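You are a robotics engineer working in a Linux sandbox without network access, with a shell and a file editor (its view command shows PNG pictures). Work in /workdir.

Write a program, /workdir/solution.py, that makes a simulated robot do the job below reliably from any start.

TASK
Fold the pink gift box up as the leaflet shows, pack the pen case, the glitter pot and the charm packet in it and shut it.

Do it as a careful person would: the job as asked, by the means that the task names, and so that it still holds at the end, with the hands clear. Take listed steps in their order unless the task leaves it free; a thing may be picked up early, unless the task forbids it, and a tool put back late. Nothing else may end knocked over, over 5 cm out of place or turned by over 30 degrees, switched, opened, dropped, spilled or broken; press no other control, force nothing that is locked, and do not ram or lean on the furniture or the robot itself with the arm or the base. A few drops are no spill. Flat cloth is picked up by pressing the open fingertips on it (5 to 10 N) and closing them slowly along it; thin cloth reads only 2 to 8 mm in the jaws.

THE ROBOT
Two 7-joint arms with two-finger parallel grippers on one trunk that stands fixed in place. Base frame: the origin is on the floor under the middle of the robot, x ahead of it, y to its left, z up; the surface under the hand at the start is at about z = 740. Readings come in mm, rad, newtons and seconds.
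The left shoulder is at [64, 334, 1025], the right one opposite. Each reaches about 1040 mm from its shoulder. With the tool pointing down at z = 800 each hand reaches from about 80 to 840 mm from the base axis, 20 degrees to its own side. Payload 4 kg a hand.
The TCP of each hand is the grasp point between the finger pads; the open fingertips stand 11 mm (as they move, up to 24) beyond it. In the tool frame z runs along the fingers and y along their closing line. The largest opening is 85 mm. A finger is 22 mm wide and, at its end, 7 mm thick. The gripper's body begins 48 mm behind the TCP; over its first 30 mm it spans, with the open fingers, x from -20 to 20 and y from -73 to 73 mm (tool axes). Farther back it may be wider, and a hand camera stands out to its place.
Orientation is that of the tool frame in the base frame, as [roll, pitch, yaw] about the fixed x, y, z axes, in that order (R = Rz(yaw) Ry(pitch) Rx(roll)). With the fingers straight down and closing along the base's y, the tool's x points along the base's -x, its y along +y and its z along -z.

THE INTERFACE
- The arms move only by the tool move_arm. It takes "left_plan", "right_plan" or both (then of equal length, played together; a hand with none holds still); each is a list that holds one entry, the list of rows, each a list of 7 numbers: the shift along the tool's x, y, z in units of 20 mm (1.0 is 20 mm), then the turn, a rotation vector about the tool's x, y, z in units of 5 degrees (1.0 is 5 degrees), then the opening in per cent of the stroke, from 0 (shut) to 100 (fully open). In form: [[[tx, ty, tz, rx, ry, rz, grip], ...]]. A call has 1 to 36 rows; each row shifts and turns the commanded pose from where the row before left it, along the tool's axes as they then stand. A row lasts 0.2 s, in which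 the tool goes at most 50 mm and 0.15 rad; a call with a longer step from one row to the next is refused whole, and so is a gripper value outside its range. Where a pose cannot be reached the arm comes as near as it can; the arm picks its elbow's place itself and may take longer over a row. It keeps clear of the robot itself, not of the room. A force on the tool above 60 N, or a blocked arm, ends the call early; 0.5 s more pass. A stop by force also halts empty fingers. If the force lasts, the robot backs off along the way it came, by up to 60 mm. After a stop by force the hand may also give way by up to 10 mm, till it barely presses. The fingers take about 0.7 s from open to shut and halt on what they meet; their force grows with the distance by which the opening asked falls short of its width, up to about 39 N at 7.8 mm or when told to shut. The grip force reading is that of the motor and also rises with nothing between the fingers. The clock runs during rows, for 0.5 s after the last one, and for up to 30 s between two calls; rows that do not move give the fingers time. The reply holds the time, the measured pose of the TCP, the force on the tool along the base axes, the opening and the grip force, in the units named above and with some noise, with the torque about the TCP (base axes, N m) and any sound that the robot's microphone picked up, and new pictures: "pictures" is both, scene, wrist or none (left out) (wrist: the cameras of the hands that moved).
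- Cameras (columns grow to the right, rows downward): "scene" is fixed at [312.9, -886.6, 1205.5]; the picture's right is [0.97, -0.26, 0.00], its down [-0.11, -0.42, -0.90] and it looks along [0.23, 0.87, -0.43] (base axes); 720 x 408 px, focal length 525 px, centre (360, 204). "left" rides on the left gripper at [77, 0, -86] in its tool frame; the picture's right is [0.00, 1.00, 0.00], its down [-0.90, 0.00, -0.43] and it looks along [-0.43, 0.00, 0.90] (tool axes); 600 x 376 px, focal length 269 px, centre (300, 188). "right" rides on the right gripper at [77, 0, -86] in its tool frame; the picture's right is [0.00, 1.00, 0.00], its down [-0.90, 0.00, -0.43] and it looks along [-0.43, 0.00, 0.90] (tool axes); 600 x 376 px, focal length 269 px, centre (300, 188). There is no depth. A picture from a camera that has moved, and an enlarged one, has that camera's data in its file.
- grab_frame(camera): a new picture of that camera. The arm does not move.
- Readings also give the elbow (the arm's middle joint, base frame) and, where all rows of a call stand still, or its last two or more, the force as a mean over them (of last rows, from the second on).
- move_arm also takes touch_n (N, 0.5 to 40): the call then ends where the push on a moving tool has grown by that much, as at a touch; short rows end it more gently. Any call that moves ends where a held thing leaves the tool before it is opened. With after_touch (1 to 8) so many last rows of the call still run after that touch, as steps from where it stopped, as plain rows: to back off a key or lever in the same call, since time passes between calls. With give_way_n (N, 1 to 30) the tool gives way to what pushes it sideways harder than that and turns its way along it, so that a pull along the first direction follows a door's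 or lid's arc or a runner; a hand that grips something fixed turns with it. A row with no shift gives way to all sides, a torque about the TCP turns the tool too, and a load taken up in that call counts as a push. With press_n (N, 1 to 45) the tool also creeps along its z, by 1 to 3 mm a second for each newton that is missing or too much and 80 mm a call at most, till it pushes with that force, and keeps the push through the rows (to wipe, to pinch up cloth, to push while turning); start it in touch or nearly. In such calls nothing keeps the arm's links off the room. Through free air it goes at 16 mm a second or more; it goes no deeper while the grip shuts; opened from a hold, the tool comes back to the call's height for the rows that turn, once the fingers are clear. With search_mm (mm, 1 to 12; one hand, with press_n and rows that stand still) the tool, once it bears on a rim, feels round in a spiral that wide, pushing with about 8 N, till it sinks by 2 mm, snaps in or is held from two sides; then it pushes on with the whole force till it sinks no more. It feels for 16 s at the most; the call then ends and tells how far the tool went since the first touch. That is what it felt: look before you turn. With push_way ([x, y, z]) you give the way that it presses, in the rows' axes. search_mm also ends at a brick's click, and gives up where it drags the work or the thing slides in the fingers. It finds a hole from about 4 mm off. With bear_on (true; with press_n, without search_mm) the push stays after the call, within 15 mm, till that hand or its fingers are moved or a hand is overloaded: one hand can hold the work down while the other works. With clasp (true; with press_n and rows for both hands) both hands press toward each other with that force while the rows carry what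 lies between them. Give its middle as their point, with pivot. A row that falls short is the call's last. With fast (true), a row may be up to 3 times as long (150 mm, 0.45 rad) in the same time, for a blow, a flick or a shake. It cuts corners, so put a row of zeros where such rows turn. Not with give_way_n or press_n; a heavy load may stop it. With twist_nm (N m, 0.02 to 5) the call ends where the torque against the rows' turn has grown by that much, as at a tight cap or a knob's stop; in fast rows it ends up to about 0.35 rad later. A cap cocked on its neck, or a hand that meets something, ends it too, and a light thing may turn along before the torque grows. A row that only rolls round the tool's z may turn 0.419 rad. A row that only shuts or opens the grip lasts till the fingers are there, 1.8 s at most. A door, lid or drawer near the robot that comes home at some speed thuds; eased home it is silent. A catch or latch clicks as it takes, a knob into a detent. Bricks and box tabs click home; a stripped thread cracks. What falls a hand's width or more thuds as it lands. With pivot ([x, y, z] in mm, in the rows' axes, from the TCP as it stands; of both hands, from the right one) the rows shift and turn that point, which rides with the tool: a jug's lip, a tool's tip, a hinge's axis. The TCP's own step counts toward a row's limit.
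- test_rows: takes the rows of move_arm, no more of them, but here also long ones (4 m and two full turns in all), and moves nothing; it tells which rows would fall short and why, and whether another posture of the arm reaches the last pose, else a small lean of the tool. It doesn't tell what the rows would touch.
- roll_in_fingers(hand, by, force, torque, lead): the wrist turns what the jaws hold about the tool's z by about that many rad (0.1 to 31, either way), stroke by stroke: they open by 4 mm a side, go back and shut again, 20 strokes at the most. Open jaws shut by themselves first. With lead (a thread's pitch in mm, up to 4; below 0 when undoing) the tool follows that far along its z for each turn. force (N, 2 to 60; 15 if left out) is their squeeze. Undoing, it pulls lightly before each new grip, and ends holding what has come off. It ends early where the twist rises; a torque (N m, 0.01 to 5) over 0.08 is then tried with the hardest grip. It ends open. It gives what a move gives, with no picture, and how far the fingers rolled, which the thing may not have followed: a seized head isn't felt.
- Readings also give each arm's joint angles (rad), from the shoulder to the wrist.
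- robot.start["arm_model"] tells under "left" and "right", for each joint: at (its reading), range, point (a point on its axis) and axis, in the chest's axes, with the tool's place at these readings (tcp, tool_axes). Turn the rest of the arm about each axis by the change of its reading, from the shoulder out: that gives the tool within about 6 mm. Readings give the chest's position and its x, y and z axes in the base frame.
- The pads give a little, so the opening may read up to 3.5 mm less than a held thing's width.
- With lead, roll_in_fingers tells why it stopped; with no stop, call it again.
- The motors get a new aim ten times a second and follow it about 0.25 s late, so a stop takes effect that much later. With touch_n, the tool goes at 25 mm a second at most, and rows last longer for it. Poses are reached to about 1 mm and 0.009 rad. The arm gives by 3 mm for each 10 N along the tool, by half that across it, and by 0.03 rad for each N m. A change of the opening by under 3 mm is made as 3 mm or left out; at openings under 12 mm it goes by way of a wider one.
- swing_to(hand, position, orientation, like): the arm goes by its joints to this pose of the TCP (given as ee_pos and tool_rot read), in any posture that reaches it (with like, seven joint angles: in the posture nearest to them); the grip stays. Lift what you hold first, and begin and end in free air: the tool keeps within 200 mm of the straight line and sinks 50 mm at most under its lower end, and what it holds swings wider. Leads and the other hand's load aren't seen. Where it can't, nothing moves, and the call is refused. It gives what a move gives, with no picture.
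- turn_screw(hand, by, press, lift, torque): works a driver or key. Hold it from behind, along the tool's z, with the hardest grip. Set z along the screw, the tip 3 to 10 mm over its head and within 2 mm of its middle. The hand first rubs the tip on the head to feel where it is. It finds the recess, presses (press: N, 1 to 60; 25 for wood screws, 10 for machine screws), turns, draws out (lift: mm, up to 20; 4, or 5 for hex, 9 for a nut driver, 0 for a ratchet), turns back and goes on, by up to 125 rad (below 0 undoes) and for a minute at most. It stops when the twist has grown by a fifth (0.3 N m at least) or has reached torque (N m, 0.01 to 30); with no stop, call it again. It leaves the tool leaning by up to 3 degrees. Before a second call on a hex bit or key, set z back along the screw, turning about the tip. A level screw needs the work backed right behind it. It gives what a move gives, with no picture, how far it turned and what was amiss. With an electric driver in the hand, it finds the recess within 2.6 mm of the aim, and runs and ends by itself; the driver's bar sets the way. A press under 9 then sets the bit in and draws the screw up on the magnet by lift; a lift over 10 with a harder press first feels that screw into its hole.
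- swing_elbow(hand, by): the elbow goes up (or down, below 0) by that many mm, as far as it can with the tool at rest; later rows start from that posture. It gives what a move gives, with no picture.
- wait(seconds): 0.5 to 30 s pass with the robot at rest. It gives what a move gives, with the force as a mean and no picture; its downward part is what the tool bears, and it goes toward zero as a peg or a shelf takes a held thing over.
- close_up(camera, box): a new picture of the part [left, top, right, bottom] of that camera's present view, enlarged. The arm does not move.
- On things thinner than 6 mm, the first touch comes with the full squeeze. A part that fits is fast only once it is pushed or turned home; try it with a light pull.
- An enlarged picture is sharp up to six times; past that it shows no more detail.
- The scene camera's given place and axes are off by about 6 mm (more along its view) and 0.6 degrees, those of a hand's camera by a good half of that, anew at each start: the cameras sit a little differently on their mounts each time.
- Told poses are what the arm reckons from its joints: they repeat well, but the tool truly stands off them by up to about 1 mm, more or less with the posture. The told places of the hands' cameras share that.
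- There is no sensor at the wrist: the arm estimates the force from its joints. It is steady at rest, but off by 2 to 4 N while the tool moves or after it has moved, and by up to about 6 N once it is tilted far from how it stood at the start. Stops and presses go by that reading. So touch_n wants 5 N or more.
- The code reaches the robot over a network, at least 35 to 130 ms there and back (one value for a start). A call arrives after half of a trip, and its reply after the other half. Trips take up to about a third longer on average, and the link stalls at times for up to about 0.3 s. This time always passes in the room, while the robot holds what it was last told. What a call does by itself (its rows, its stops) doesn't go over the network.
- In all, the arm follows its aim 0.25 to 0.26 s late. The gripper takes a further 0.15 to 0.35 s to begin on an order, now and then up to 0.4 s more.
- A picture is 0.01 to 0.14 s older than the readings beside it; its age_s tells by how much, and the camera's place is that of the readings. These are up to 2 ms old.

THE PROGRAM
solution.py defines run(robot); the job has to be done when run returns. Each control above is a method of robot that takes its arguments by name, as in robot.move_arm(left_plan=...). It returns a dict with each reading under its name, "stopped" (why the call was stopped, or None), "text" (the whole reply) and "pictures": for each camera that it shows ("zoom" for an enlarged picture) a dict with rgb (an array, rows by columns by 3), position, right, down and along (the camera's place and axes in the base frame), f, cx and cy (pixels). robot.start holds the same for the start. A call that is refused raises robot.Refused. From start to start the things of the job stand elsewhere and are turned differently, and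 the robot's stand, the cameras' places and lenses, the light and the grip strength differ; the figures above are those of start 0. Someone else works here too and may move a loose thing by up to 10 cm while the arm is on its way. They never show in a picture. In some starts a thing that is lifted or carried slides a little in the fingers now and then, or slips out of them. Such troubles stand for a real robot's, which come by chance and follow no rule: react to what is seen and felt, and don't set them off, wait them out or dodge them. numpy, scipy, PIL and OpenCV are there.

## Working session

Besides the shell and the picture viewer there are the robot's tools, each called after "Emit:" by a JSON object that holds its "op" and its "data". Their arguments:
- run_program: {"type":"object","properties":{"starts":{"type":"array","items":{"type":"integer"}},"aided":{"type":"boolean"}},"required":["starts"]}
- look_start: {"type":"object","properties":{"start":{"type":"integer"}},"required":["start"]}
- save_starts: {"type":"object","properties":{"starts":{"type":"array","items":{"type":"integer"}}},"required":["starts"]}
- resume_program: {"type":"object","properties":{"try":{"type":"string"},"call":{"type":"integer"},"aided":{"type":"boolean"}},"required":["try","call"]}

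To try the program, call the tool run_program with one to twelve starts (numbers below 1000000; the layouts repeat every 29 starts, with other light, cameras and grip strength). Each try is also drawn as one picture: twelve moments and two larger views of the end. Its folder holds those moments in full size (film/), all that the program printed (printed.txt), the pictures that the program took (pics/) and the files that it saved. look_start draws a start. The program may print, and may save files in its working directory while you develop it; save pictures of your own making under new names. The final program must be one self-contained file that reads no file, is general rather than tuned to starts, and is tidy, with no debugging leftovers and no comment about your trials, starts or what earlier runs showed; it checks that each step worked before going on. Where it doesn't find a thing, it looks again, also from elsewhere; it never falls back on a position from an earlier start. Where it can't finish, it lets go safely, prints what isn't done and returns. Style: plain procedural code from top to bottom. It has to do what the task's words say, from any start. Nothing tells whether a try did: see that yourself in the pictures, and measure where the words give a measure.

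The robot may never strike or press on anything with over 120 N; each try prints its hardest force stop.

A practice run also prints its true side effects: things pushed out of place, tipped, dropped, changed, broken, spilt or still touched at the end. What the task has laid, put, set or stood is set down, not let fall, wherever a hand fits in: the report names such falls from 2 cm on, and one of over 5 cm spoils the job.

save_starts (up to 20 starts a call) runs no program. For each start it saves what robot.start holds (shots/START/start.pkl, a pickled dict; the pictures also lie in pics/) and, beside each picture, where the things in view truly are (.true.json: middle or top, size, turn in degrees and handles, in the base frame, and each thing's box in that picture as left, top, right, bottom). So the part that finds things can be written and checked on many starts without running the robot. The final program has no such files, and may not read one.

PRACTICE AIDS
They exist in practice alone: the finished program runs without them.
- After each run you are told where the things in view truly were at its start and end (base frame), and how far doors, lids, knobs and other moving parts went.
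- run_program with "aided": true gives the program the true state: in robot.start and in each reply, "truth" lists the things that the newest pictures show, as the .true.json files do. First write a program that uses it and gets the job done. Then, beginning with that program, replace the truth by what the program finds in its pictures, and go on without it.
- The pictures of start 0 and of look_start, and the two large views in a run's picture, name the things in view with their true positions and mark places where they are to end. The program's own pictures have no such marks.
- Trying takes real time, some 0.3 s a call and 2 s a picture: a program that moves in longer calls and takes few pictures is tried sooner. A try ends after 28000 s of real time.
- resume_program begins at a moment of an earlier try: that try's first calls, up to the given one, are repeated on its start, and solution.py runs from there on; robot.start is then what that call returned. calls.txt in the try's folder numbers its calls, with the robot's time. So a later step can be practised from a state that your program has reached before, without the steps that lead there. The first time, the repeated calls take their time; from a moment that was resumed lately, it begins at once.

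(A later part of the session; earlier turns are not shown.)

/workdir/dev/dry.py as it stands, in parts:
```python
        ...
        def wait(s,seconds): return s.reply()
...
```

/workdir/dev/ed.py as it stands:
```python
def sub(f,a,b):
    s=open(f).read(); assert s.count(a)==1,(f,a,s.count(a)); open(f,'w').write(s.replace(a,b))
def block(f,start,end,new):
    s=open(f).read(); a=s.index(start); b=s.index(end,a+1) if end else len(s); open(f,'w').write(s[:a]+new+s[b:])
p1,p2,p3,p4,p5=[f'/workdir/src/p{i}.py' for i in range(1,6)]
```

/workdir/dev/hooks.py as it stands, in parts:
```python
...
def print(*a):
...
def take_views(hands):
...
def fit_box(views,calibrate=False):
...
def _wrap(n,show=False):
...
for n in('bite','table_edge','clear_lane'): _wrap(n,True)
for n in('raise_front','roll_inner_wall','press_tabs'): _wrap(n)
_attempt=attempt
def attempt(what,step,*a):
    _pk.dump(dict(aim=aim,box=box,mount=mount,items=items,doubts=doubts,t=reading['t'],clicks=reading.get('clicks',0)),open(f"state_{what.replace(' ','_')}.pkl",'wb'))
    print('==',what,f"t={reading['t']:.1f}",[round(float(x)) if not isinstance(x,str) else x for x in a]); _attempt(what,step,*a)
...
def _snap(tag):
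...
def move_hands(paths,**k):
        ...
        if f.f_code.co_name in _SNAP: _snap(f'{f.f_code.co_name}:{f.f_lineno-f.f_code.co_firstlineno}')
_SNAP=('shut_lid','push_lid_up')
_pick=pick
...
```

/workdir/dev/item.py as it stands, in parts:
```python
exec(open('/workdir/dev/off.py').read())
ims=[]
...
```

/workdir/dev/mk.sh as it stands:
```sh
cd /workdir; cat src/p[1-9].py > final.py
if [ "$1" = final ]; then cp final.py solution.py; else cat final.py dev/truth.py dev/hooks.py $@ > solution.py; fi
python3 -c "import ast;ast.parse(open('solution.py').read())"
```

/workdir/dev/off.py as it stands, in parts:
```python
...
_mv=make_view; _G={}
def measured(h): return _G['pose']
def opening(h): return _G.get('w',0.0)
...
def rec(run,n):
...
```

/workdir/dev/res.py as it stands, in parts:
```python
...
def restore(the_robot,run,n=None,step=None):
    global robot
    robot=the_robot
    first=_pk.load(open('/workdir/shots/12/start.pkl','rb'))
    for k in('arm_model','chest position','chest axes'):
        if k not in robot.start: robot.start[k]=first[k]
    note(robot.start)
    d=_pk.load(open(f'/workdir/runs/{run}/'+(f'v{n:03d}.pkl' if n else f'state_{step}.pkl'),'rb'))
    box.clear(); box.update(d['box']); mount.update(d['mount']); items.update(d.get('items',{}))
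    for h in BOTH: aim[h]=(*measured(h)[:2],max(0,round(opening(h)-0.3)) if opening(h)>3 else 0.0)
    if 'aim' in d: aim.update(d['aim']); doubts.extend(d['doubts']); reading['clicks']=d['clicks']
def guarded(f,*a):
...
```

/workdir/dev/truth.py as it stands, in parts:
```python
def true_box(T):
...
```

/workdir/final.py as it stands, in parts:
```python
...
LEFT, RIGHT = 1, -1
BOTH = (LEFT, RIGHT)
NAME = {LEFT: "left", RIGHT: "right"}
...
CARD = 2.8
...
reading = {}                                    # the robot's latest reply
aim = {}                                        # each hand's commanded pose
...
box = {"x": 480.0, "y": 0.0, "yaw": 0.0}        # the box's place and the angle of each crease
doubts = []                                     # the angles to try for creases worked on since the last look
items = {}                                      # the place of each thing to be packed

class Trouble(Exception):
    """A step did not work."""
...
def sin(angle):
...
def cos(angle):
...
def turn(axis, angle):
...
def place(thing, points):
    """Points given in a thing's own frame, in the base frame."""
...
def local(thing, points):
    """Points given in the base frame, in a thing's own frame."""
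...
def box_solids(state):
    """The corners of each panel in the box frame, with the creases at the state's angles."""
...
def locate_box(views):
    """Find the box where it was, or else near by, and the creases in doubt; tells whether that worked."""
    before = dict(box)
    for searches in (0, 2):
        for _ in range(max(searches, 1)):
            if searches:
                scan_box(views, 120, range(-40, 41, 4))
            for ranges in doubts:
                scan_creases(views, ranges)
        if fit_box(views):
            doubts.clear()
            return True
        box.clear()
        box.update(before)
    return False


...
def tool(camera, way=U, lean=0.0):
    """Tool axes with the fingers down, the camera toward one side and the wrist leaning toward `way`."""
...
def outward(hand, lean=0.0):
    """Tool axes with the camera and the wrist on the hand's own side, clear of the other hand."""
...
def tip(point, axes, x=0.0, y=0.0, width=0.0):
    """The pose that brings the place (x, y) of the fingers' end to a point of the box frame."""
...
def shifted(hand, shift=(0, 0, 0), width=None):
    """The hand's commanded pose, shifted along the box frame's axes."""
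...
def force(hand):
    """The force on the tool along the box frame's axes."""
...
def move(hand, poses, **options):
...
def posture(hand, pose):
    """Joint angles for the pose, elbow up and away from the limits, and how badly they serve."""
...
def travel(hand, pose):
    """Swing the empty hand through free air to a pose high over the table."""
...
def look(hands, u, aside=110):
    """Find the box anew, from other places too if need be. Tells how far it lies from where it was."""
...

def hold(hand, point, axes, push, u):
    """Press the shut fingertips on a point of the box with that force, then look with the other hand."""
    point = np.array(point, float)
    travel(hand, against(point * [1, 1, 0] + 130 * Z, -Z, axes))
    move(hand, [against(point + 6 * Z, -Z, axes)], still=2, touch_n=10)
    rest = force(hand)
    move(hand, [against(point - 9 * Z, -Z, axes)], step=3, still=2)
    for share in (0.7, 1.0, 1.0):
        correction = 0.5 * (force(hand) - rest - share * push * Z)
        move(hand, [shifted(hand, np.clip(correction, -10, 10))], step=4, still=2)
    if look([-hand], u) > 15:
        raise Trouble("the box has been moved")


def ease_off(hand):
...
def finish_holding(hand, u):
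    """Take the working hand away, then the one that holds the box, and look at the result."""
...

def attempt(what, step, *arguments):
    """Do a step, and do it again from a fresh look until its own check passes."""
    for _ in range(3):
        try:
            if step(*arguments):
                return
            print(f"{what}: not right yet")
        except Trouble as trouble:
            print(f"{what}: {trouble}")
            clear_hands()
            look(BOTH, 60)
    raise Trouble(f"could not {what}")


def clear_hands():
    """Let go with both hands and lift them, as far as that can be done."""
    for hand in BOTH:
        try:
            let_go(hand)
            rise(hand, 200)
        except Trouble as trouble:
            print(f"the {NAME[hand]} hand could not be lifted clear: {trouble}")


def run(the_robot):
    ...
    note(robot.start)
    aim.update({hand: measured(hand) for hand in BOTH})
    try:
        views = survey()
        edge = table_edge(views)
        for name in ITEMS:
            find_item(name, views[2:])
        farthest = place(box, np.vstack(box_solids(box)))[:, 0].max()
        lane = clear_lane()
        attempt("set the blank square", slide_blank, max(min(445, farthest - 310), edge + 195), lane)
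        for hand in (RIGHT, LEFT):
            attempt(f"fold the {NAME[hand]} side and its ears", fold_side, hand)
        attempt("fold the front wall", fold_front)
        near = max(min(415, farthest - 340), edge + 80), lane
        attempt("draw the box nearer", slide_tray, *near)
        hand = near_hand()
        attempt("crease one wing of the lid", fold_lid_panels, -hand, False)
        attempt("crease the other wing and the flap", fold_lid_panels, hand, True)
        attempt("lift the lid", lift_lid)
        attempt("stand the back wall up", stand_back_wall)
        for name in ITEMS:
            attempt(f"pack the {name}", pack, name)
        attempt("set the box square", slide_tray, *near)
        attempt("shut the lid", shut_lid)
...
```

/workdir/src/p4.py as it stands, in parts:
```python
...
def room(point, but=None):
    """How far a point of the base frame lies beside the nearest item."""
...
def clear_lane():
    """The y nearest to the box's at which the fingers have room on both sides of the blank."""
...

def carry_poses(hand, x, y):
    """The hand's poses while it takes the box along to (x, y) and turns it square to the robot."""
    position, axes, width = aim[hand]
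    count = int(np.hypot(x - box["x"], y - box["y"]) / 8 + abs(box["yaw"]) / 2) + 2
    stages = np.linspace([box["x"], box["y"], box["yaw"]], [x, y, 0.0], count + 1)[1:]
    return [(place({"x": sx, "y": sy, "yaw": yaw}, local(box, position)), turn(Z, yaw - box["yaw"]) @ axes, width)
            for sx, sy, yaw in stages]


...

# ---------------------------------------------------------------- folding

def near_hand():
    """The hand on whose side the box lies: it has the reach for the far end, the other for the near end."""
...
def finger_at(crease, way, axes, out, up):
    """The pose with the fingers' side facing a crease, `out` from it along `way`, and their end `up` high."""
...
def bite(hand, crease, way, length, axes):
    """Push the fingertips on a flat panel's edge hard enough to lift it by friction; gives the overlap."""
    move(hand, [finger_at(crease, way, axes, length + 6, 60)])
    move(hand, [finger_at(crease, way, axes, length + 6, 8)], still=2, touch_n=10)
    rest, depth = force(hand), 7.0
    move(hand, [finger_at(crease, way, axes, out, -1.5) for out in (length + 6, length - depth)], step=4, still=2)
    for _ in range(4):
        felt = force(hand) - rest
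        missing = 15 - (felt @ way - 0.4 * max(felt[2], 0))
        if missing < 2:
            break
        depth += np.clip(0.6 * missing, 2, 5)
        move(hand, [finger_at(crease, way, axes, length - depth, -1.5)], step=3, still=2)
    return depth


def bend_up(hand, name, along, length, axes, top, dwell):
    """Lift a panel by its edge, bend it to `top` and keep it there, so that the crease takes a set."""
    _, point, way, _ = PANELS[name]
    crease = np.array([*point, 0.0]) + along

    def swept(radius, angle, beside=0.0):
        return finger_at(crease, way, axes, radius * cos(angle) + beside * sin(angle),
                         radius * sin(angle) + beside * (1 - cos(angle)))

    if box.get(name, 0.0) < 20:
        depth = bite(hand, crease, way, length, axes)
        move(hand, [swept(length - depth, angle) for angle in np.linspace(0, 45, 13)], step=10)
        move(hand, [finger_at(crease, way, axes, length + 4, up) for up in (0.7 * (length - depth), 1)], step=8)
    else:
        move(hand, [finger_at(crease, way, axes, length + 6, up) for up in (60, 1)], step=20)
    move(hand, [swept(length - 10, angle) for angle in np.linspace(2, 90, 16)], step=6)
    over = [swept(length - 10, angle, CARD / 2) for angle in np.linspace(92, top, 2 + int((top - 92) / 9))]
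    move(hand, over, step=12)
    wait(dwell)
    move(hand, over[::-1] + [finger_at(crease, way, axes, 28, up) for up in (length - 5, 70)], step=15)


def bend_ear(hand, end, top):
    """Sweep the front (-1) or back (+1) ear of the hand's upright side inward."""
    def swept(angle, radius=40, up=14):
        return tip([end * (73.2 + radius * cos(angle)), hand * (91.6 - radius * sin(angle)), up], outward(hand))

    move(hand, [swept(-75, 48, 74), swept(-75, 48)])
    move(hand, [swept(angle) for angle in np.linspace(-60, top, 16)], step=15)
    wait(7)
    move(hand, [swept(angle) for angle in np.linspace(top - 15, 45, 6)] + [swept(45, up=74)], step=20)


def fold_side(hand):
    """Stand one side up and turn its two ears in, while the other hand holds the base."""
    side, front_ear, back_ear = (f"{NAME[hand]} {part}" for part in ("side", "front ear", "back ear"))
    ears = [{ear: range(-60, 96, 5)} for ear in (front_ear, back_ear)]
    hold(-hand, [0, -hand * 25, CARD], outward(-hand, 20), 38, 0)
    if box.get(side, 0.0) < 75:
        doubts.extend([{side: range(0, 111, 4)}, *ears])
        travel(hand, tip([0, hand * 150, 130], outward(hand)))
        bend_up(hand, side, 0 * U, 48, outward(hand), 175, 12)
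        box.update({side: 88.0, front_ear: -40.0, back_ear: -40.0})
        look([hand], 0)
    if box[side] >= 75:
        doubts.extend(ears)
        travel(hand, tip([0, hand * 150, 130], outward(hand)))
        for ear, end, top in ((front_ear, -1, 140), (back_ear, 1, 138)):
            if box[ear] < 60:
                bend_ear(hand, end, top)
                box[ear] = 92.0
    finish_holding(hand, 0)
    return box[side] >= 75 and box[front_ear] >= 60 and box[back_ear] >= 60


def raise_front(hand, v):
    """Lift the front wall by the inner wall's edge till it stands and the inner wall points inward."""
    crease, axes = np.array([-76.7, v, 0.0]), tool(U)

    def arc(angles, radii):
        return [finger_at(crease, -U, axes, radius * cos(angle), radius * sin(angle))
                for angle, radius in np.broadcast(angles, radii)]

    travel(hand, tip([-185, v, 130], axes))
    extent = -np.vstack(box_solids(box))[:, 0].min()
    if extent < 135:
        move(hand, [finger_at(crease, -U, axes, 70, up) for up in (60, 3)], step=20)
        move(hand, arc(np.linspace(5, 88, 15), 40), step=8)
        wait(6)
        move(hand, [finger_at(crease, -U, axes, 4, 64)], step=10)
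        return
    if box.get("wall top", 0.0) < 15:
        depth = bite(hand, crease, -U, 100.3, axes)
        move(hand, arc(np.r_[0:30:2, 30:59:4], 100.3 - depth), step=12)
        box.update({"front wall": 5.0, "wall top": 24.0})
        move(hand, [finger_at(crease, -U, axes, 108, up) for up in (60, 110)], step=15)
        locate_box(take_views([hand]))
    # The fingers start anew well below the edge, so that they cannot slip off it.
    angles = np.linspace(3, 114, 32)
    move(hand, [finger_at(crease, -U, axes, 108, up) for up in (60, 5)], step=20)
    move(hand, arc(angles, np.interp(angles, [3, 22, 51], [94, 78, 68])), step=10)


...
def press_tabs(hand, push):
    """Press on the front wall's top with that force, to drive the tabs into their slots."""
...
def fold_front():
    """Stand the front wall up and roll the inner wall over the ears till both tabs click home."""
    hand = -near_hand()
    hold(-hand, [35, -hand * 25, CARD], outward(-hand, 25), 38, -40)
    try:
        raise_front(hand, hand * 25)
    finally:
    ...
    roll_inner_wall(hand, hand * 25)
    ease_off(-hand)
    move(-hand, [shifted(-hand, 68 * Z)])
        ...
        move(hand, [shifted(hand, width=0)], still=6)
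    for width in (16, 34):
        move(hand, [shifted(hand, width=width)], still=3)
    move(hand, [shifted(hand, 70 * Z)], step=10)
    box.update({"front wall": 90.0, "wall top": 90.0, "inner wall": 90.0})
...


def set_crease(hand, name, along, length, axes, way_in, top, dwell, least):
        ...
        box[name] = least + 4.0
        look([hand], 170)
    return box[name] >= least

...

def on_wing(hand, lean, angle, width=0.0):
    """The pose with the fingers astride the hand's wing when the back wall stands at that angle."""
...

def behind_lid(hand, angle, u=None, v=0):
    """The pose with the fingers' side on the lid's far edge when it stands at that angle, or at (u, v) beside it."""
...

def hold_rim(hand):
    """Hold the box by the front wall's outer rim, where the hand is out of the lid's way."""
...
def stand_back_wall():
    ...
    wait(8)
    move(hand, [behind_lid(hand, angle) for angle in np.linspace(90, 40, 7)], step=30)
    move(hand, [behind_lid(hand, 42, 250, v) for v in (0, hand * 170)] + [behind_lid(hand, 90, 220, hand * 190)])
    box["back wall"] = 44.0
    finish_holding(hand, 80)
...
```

```bash
cd /workdir && python3 - <<'E'
exec(open('/workdir/dev/ed.py').read())
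sub(p1,'''items = {}   ''','''felt = {}                                       # the force on each hand at the last look
home = {}                                       # where the box is to lie for the work in hand
items = {}   ''')
sub(p2,'''            doubts.clear()
            return True''','''            doubts.clear()
            felt.update({hand: force(hand) for hand in BOTH})
            return True''')
sub('/workdir/dev/off.py',"def measured(h)","def force(h): return np.zeros(3)\ndef measured(h)")
sub(p3,'''    if look([-hand], u) > 15:
        raise Trouble("the box has been moved")

''','''    look_at_held(-hand, u)

''')
sub(p3,'''def hold(hand''','''def look_at_held(hand, u):
    if look([hand], u) > 15:
        raise Trouble("the box has been moved")


def come_down(hand, above, pose):
    """Bring the working hand gently to the held box, which must not have been pushed since the last look."""
    move(hand, [above])
    move(hand, [pose], still=2, touch_n=10)
    if np.linalg.norm((force(-hand) - felt[-hand])[:2]) > 8:
        raise Trouble("the box has been pushed")


def hold(hand''')
block(p4,'def carry_poses','# ---------------------------------------------------------------- folding','''def carry_poses(hand):
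    """The hand's poses while it takes the box along to its home."""
    position, axes, width = aim[hand]
    count = int(np.hypot(home["x"] - box["x"], home["y"] - box["y"]) / 8 + abs(box["yaw"]) / 2) + 2
    stages = np.linspace(*([state[key] for key in home] for state in (box, home)), count + 1)[1:]
    return [(place(stage, local(box, position)), turn(Z, stage["yaw"] - box["yaw"]) @ axes, width)
            for stage in (dict(zip(home, values)) for values in stages)]


def at_home(slack):
    return all(abs(box[key] - home[key]) < slack * most for key, most in (("x", 10), ("y", 15), ("yaw", 4)))


def slide_blank():
    """Take the flat blank lightly by its side edges and slide it home."""
    u = max(range(-50, 51, 10), key=lambda u: min(50, *(room(place(box, [u, s * 158, 0])) for s in BOTH)) + u / 20)
    for hand in BOTH:
        travel(hand, tip([u, hand * 156, 130], tool(U)))
    expected = place(box, [100, 0, 0])
    if not fit_box(take_views(BOTH)) or np.linalg.norm(place(box, [100, 0, 0]) - expected) > 15:
        raise Trouble("the blank has been moved")
    move_hands({hand: [tip([u, hand * 156, 50], tool(U))] for hand in BOTH})
    move_hands({hand: [tip([u, hand * 156, 6], tool(U))] for hand in BOTH}, touch_n=10)
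    move_hands({hand: [tip([u, hand * v, -1], tool(U)) for v in (156, 144)] for hand in BOTH}, step=4, still=1)
    move_hands({hand: carry_poses(hand) for hand in BOTH}, still=1)
    box.update(home)
    move_hands({hand: [shifted(hand, hand * 10 * V), shifted(hand, [0, hand * 10, 30])] for hand in BOTH}, step=8)


def slide_by_wall(hand, u, v, axes):
    """Pinch an upright wall at (u, v) and slide the box home by it."""
    travel(hand, tip([u, v, 130], axes, width=30))
    move(hand, [tip([u, v, 30], axes, width=30)], touch_n=10)
    move(hand, [shifted(hand, width=0)], still=3)
    if opening(hand) < 1:
        raise Trouble("the wall is not in the fingers")
    move(hand, carry_poses(hand), still=1)
    move(hand, [shifted(hand, width=30)], still=3)
    box.update(home)


def bring_home(slack=1.0):
    """Slide the box to its home, in the way that its state allows, unless it lies near enough."""
    if at_home(slack):
        return True
    if reading["clicks"] >= 2:
        slide_by_wall(-near_hand(), -73, 0, outward(-near_hand()))
    elif box.get("right side", 0.0) >= 75:
        slide_by_wall(RIGHT, 0, -91.6, tool(U))
    else:
        slide_blank()
    look(BOTH, 80)
    return at_home(slack)


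''')
sub(p4,'''    move(hand, [finger_at(crease, way, axes, length + 6, 60)])
    move(hand, [finger_at(crease, way, axes, length + 6, 8)], still=2, touch_n=10)
''','''    come_down(hand, *(finger_at(crease, way, axes, length + 6, up) for up in (60, 8)))
''')
sub(p4,'''        move(hand, [finger_at(crease, way, axes, length + 6, up) for up in (60, 1)], step=20)
''','''        come_down(hand, *(finger_at(crease, way, axes, length + 6, up) for up in (60, 2)))
''')
sub(p4,'''    move(hand, [swept(-75, 48, 74), swept(-75, 48)])
''','''    come_down(hand, swept(-75, 48, 74), swept(-75, 48))
''')
block(p4,'def fold_side','def raise_front','''def fold_side(hand):
    """Stand one side up and turn its two ears in, while the other hand holds the base."""
    side, front_ear, back_ear = (f"{NAME[hand]} {part}" for part in ("side", "front ear", "back ear"))
    ear_angles = range(-60, 96, 5)
    hold(-hand, [0, -hand * 25, CARD], outward(-hand, 20), 38, 0)
    if box.get(side, 0.0) < 75:
        doubts.extend([{side: range(0, 111, 4)}, {front_ear: ear_angles}, {back_ear: ear_angles}])
        travel(hand, tip([0, hand * 150, 130], outward(hand)))
        bend_up(hand, side, 0 * U, 48, outward(hand), 175, 12)
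        box.update({side: 88.0, front_ear: -40.0, back_ear: -40.0})
    for ear, end, top in ((front_ear, -1, 140), (back_ear, 1, 138)):
        look_at_held(hand, 0)
        if box[side] >= 75 and box[ear] < 82:
            doubts.append({ear: ear_angles})
            travel(hand, tip([0, hand * 150, 130], outward(hand)))
            bend_ear(hand, end, top)
            box[ear] = 92.0
    finish_holding(hand, 0)
    return box[side] >= 75 and box[front_ear] >= 82 and box[back_ear] >= 82


''')
sub(p4,'''        move(hand, [finger_at(crease, -U, axes, 70, up) for up in (60, 3)], step=20)
''','''        come_down(hand, *(finger_at(crease, -U, axes, 70, up) for up in (60, 3)))
''')
sub(p4,'''    move(hand, [finger_at(crease, -U, axes, 108, up) for up in (60, 5)], step=20)
''','''    move(hand, [finger_at(crease, -U, axes, 108, up) for up in (60, 5)], touch_n=10)
''')
sub(p4,'''    for width in (16, 34):
        move(hand, [shifted(hand, width=width)], still=3)
''','''    move(hand, [shifted(hand, width=16)], still=3)
    if reading["clicks"] >= 2:
        press_tabs(-hand, 42)
    move(hand, [shifted(hand, width=34)], still=3)
''')
sub(p4,'''        look([hand], 170)
''','''        look_at_held(hand, 170)
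''')
block(p4,'def on_wing','def behind_lid','''def on_wing(hand, lean, angle, slope, width=0.0):
    """The pose with the fingers astride the hand's wing, for the back wall's angle and the lid's slope."""
    point = [76.5 + 48 * cos(angle) + 70 * cos(slope) - 32 * sin(slope), hand * 86.7,
             1.4 + 48 * sin(angle) + 70 * sin(slope) + 32 * cos(slope)]
    return place(box, point), tool(U, U, lean - slope), width


def lift_lid():
    """Lift the lid by a wing, which breaks the crease of the back wall and spares the lid's own."""
    angle = box.get("back wall", 0.0)
    stages = np.linspace([angle, angle + box.get("lid", 0.0)], [78, 65.5], 21)
    hand, lean = min(((hand, lean) for hand in BOTH for lean in (4, 14, 24)),
                     key=lambda way: max(posture(way[0], on_wing(*way, *stage))[1] for stage in stages[::20]))
    hold(-hand, [-10, -hand * 30, CARD], outward(-hand, 20), 25, 120)
    doubts.append({"back wall": range(0, 70, 3), "lid": range(0, 60, 10)})
    travel(hand, tip([160, hand * 86.7, 130], tool(U), width=45))
    position, axes, _ = on_wing(hand, lean, *stages[0])
    come_down(hand, (position - 55 * axes[:, 2], axes, 45), (position, axes, 45))
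    move(hand, [shifted(hand, width=0)], still=3)
    if opening(hand) < 1:
        raise Trouble("the wing is not in the fingers")
    move(hand, [on_wing(hand, lean, *stage) for stage in stages[1:]], step=15)
    wait(6)
    move(hand, [shifted(hand, width=45)], still=4)
    move(hand, [shifted(hand, [-15, 0, 60]), (place(box, [120, hand * 150, 230]), tool(U), 45)])
    box.update({"back wall": 26.0, "lid": 0.0})
    finish_holding(hand, 100)
    return box["back wall"] >= 14


''')
block(p4,'def behind_lid','def hold_rim','''def behind_lid(hand, u, v, angle):
    """The pose with the fingers' side at (u, v), as high as the lid's far part when it stands at that angle."""
    return tip([u, v, max(190 * sin(angle) - 25, 10)], tool(U, hand * V, 10), x=-11)


def lid_arc(hand, start, end):
    return [behind_lid(hand, 76.5 + 190 * cos(angle), 0, angle)
            for angle in np.linspace(start, end, 2 + int(abs(end - start) / 6))]


def push_lid_up(hand, top):
    """Bring the fingers in from the side, behind the lid and its flap, and push the lid up to that angle."""
    start = box["back wall"]
    behind = np.vstack(box_solids({**box, "lid flap": 45}))[:, 0].max() + 21
    travel(hand, behind_lid(hand, 220, hand * 190, 90))
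    move(hand, [behind_lid(hand, behind, hand * 170, start)])
    come_down(hand, behind_lid(hand, behind, hand * 100, start), behind_lid(hand, behind, 0, start))
    move(hand, lid_arc(hand, start + 3, top), step=15)


''')
sub(p4,'''    move(hand, [behind_lid(hand, angle) for angle in np.linspace(90, 40, 7)], step=30)
    move(hand, [behind_lid(hand, 42, 250, v) for v in (0, hand * 170)] + [behind_lid(hand, 90, 220, hand * 190)])
''','''    move(hand, lid_arc(hand, 90, 40), step=30)
    move(hand, [behind_lid(hand, 250, v, 42) for v in (0, hand * 170)] + [behind_lid(hand, 220, hand * 190, 90)])
''')
block(p5,'def attempt','def clear_hands','''def attempt(what, step, *arguments):
    """Do a step, and do it again from a fresh look until its own check passes."""
    for _ in range(4):
        try:
            if step is not bring_home:
                bring_home(slack=2.5)
            if step(*arguments):
                return
            print(f"{what}: not right yet")
        except Trouble as trouble:
            print(f"{what}: {trouble}")
            clear_hands()
            look(BOTH, 60)
    raise Trouble(f"could not {what}")


''')
sub(p5,'''        lane = clear_lane()
        attempt("set the blank square", slide_blank, max(min(445, farthest - 310), edge + 195), lane)
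''','''        home.update(x=max(min(445, farthest - 310), edge + 195), y=clear_lane(), yaw=0.0)
        attempt("set the blank square", bring_home)
''')
sub(p5,'''        near = max(min(415, farthest - 340), edge + 80), lane
        attempt("draw the box nearer", slide_tray, *near)
''','''        home.update(x=max(min(415, farthest - 340), edge + 80))
        attempt("draw the box nearer", bring_home)
''')
sub(p5,'slide_tray, *near)','bring_home)')
sub('/workdir/dev/hooks.py',"dict(aim=aim,box=box,","dict(aim=aim,box=box,home=home,")
sub('/workdir/dev/res.py',"    if 'aim' in d:","    home.update(d.get('home',{})); felt.update({h:force(h) for h in BOTH})\n    if 'aim' in d:")
E
cat dev/dry.py; grep -h "set_down\|slide_tray" src/*.py | head
cat > /tmp/t.py <<'E'
exec(open('/workdir/dev/off.py').read())
for run,n in(('041_start1',30),('043_start2',24),('043_start3',24),('043_start5',24),('043_start7',24),('043_start9',26),('043_start9',28)):
    d=rec(run,n); tb=true_box(d['T'])
    box.update({"back wall":26.0,"lid":0.0})
    doubts[:]=[{"back wall": range(0, 70, 3), "lid": range(0, 60, 10)}]
    t=time.time(); print(run,locate_box(d['views']),{k:(round(float(box[k]),1),tb.get(k)) for k in('back wall','lid')},round(time.time()-t,1))
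E
python3 /tmp/t.py
```

```text
# dry run: checks reach (wrist distance) and wrist roll for every commanded pose
import sys,pickle,json,numpy as np,traceback,inspect
src=''.join(open(f'/workdir/src/p{i}.py').read() for i in range(1,10) if __import__('os').path.exists(f'/workdir/src/p{i}.py'))
def dry(x0,y0,yaw,its,edge,tag):
    G={}; exec(src,G); st=pickle.load(open('/workdir/shots/12/start.pkl','rb'))
    Rot=G['Rotation']; worst={}; Q={1:np.array(st['left_joint angles']),-1:np.array(st['right_joint angles'])}
    lim=np.array(st['arm_model']['left']['range'])
    def where():
        n=[f.function for f in inspect.stack()[2:] if f.filename=='<string>' and f.function not in('move','move_hands','travel','rise','<listcomp>','attempt','run','<lambda>')]
        return '/'.join(n[::-1])
    def cloud(w):
        P=[]
        def bx(x,y,z): P.extend(np.stack(np.meshgrid(*[np.linspace(a,b,max(2,int((b-a)/9)+1)) for a,b in(x,y,z)]),-1).reshape(-1,3))
        bx((-11,11),(-12.6-w/2,12.6+w/2),(0,42)); bx((-18,18),(-35-w/3,35+w/3),(62,75)); bx((-18,18),(-61-w/7,61+w/7),(80,105)); bx((-53,-30),(-20,20),(105,143)); bx((65,95),(-22,22),(105,135))
        for z in range(110,340,12):
            for a in range(0,360,20): P.append(np.array([np.cos(np.radians(a)),np.sin(np.radians(a)),0])*(38 if z<190 else 48)+[0,0,z])
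        return np.array(P)*[1,1,-1]+[0,0,24]
    CL={}; from scipy.spatial import cKDTree
    def check(h,p,R,w):
        if np.linalg.norm(P[1][0]-P[-1][0])<330:
            c=[P[k][0]+CL.setdefault(round(P[k][2]),None if round(P[k][2]) in CL else cloud(P[k][2]))@P[k][1].T for k in(1,-1)]
            g=cKDTree(c[0]).query(c[1],distance_upper_bound=30)[0].min()
            if g<18: worst[(w,h,'gap')]=max(worst.get((w,h,'gap'),-1e9),-round(g))
        d=p-310*R[:,2]-np.array([64,h*334,1025]); r=np.linalg.norm(d)
        az=np.degrees(np.arctan2(R[1,0],R[0,0])-np.arctan2(-d[1],-d[0])); az=abs((az+180)%360-180)
        for k,bad,val in(('far',r>722,r),('near',r<280,-r),('roll',az<22,-az)):
            if bad and not w.startswith('survey/go_to_look'): worst[(w,h,k)]=max(worst.get((w,h,k),-1e9),round(val))
    class R:
        start=st; Refused=KeyError; pose={h:G['measured'].__call__ for h in ()}
        def reply(s):
            r={'text':'heard: click','stopped':None,'t':0}
            for h,n in G['NAME'].items():
                p,A,w=P[h]; r[n+'_ee_pos']=p; r[n+'_tool_rot']=Rot.from_matrix(A).as_euler('xyz'); r[n+'_gripper_width']=s.width or w or 5
                r[n+'_contact_force']=[0,0,max(0,767-p[2])*2]
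            return r
        width=0
        def move_arm(s,pictures=None,**k):
            w=where()
            for h,n in G['NAME'].items():
                for row in k.get(n+'_plan',[[]])[0]:
                    assert np.linalg.norm(row[:3])<=2.5 and np.linalg.norm(row[3:6])*5<8.59 and 0<=row[6]<=100,row
                    json.dumps(row); p,A,_=P[h]; P[h]=(p+A@row[:3]*20,A@Rot.from_rotvec(np.array(row[3:6])*5,degrees=True).as_matrix(),row[6]*.85); check(h,*P[h][:2],w)
            C[0]+=1; return s.reply()
        def swing_to(s,hand,position,orientation,like):
            h=1 if hand=='left' else -1; P[h]=(np.array(position),Rot.from_euler('xyz',orientation).as_matrix(),P[h][2]); check(h,*P[h][:2],where()+'~'); C[0]+=1; return s.reply()
        def wait(s,seconds): return s.reply()
    C=[0]; rob=R()
    P={h:(np.array(st[n+'_ee_pos']),Rot.from_euler('xyz',st[n+'_tool_rot']).as_matrix(),85) for h,n in G['NAME'].items()}
    G['box'].update(x=x0,y=y0,yaw=yaw)
    G.update(take_views=lambda hs:[0]*len(hs),make_view=lambda *a:0,scan_box=lambda *a:0,locate_box=lambda v:True,scan_creases=lambda *a:0,fit_box=lambda *a,**k:True,table_edge=lambda v:edge)
    def spot(name,near,reach,views):
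        if reach<200: rob.width=2*G['ITEMS'][name][1][:,1].max(); return dict(near)
        return dict(near) if name in G['items'] else dict(zip(('x','y','yaw'),its[name]))
    G['spot_item']=spot; real=G['posture']; G['posture']=lambda h,p: (np.zeros(7),0) if inspect.stack()[1].function=='travel' else real(h,p)
    G['run'](rob); print(tag,(x0,y0,yaw),'calls',C[0],{f'{w}:{h}:{k}':abs(v) for (w,h,k),v in worst.items()})
if __name__=='__main__':
    for s in map(int,sys.argv[1:]):
        T={e['name']:e for c in('scene','left','right') for e in json.load(open(f'/workdir/shots/{s}/pics/000_{c}.true.json'))['things']}
        b=T['pink gift box']; x0,y0=b['centre'][:2]
        dry(x0,y0,b['yaw']+90,{n:(*T[n]['centre'][:2],T[n]['yaw']+(90 if n=='pen case' else 0)) for n in('pen case','glitter pot','charm packet')},x0-(254 if x0>560 else 240),s)
def set_down(hand, pose):
        set_down(hand, at(*SPOTS[name], CARD - 1.5))
            set_down(hand, origin)
041_start1 True {'back wall': (18.6, 21.0), 'lid': (1.3, -1.6)} 1.6
043_start2 True {'back wall': (23.1, 24.5), 'lid': (0.0, -1.4)} 1.4
043_start3 True {'back wall': (25.8, 26.8), 'lid': (0.0, -1.2)} 1.2
043_start5 True {'back wall': (23.1, 24.2), 'lid': (0.0, -1.4)} 1.0
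043_start7 True {'back wall': (26.5, 27.3), 'lid': (0.0, -1.1)} 1.0
043_start9 True {'back wall': (0.0, 0.0), 'lid': (24.5, 25.2)} 1.4
043_start9 True {'back wall': (-0.5, 0.0), 'lid': (26.9, 26.6)} 1.3
```

```bash
cd /workdir && sed -i "s/G\['spot_item'\]=spot;/G['spot_item']=spot; G['felt'].update({1:np.zeros(3),-1:np.zeros(3)});/" dev/dry.py && for s in 1 9 12 4; do python3 dev/dry.py $s 2>&1 | grep -v "not right" | cut -c1-600 & done; wait; cp -r src src_054; python3 - <<'E'
s=open('/workdir/dev/hooks.py').read()
s=s.replace("_SNAP=('shut_lid','push_lid_up')","_SNAP=()")
s=s.replace("for n in('raise_front','roll_inner_wall','press_tabs'): _wrap(n)","""for n in('raise_front','roll_inner_wall','press_tabs'): _wrap(n)
_ch=clear_hands
def clear_hands():
    _snap('trouble'); _ch()""")
open('/workdir/dev/hooks.py','w').write(s)
E
bash dev/mk.sh; nproc
```

```text
4 (472.0, 29.0, 17.0) calls 352 {'fold_front/roll_inner_wall:-1:gap': 14, 'shut_lid:-1:gap': 17, 'shut_lid:1:gap': 16}
1 (554.0, -119.0, -36.0) calls 352 {'fold_front/roll_inner_wall:1:gap': 14, 'shut_lid:1:gap': 17, 'shut_lid:-1:gap': 16}
9 (450.0, 100.0, 36.0) calls 352 {'fold_front/roll_inner_wall:-1:gap': 14, 'shut_lid:-1:gap': 17, 'shut_lid:1:gap': 16}
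12 (439.0, -52.0, -4.0) calls 352 {'fold_front/roll_inner_wall:1:gap': 14, 'shut_lid:1:gap': 17, 'shut_lid:-1:gap': 16}
2
```

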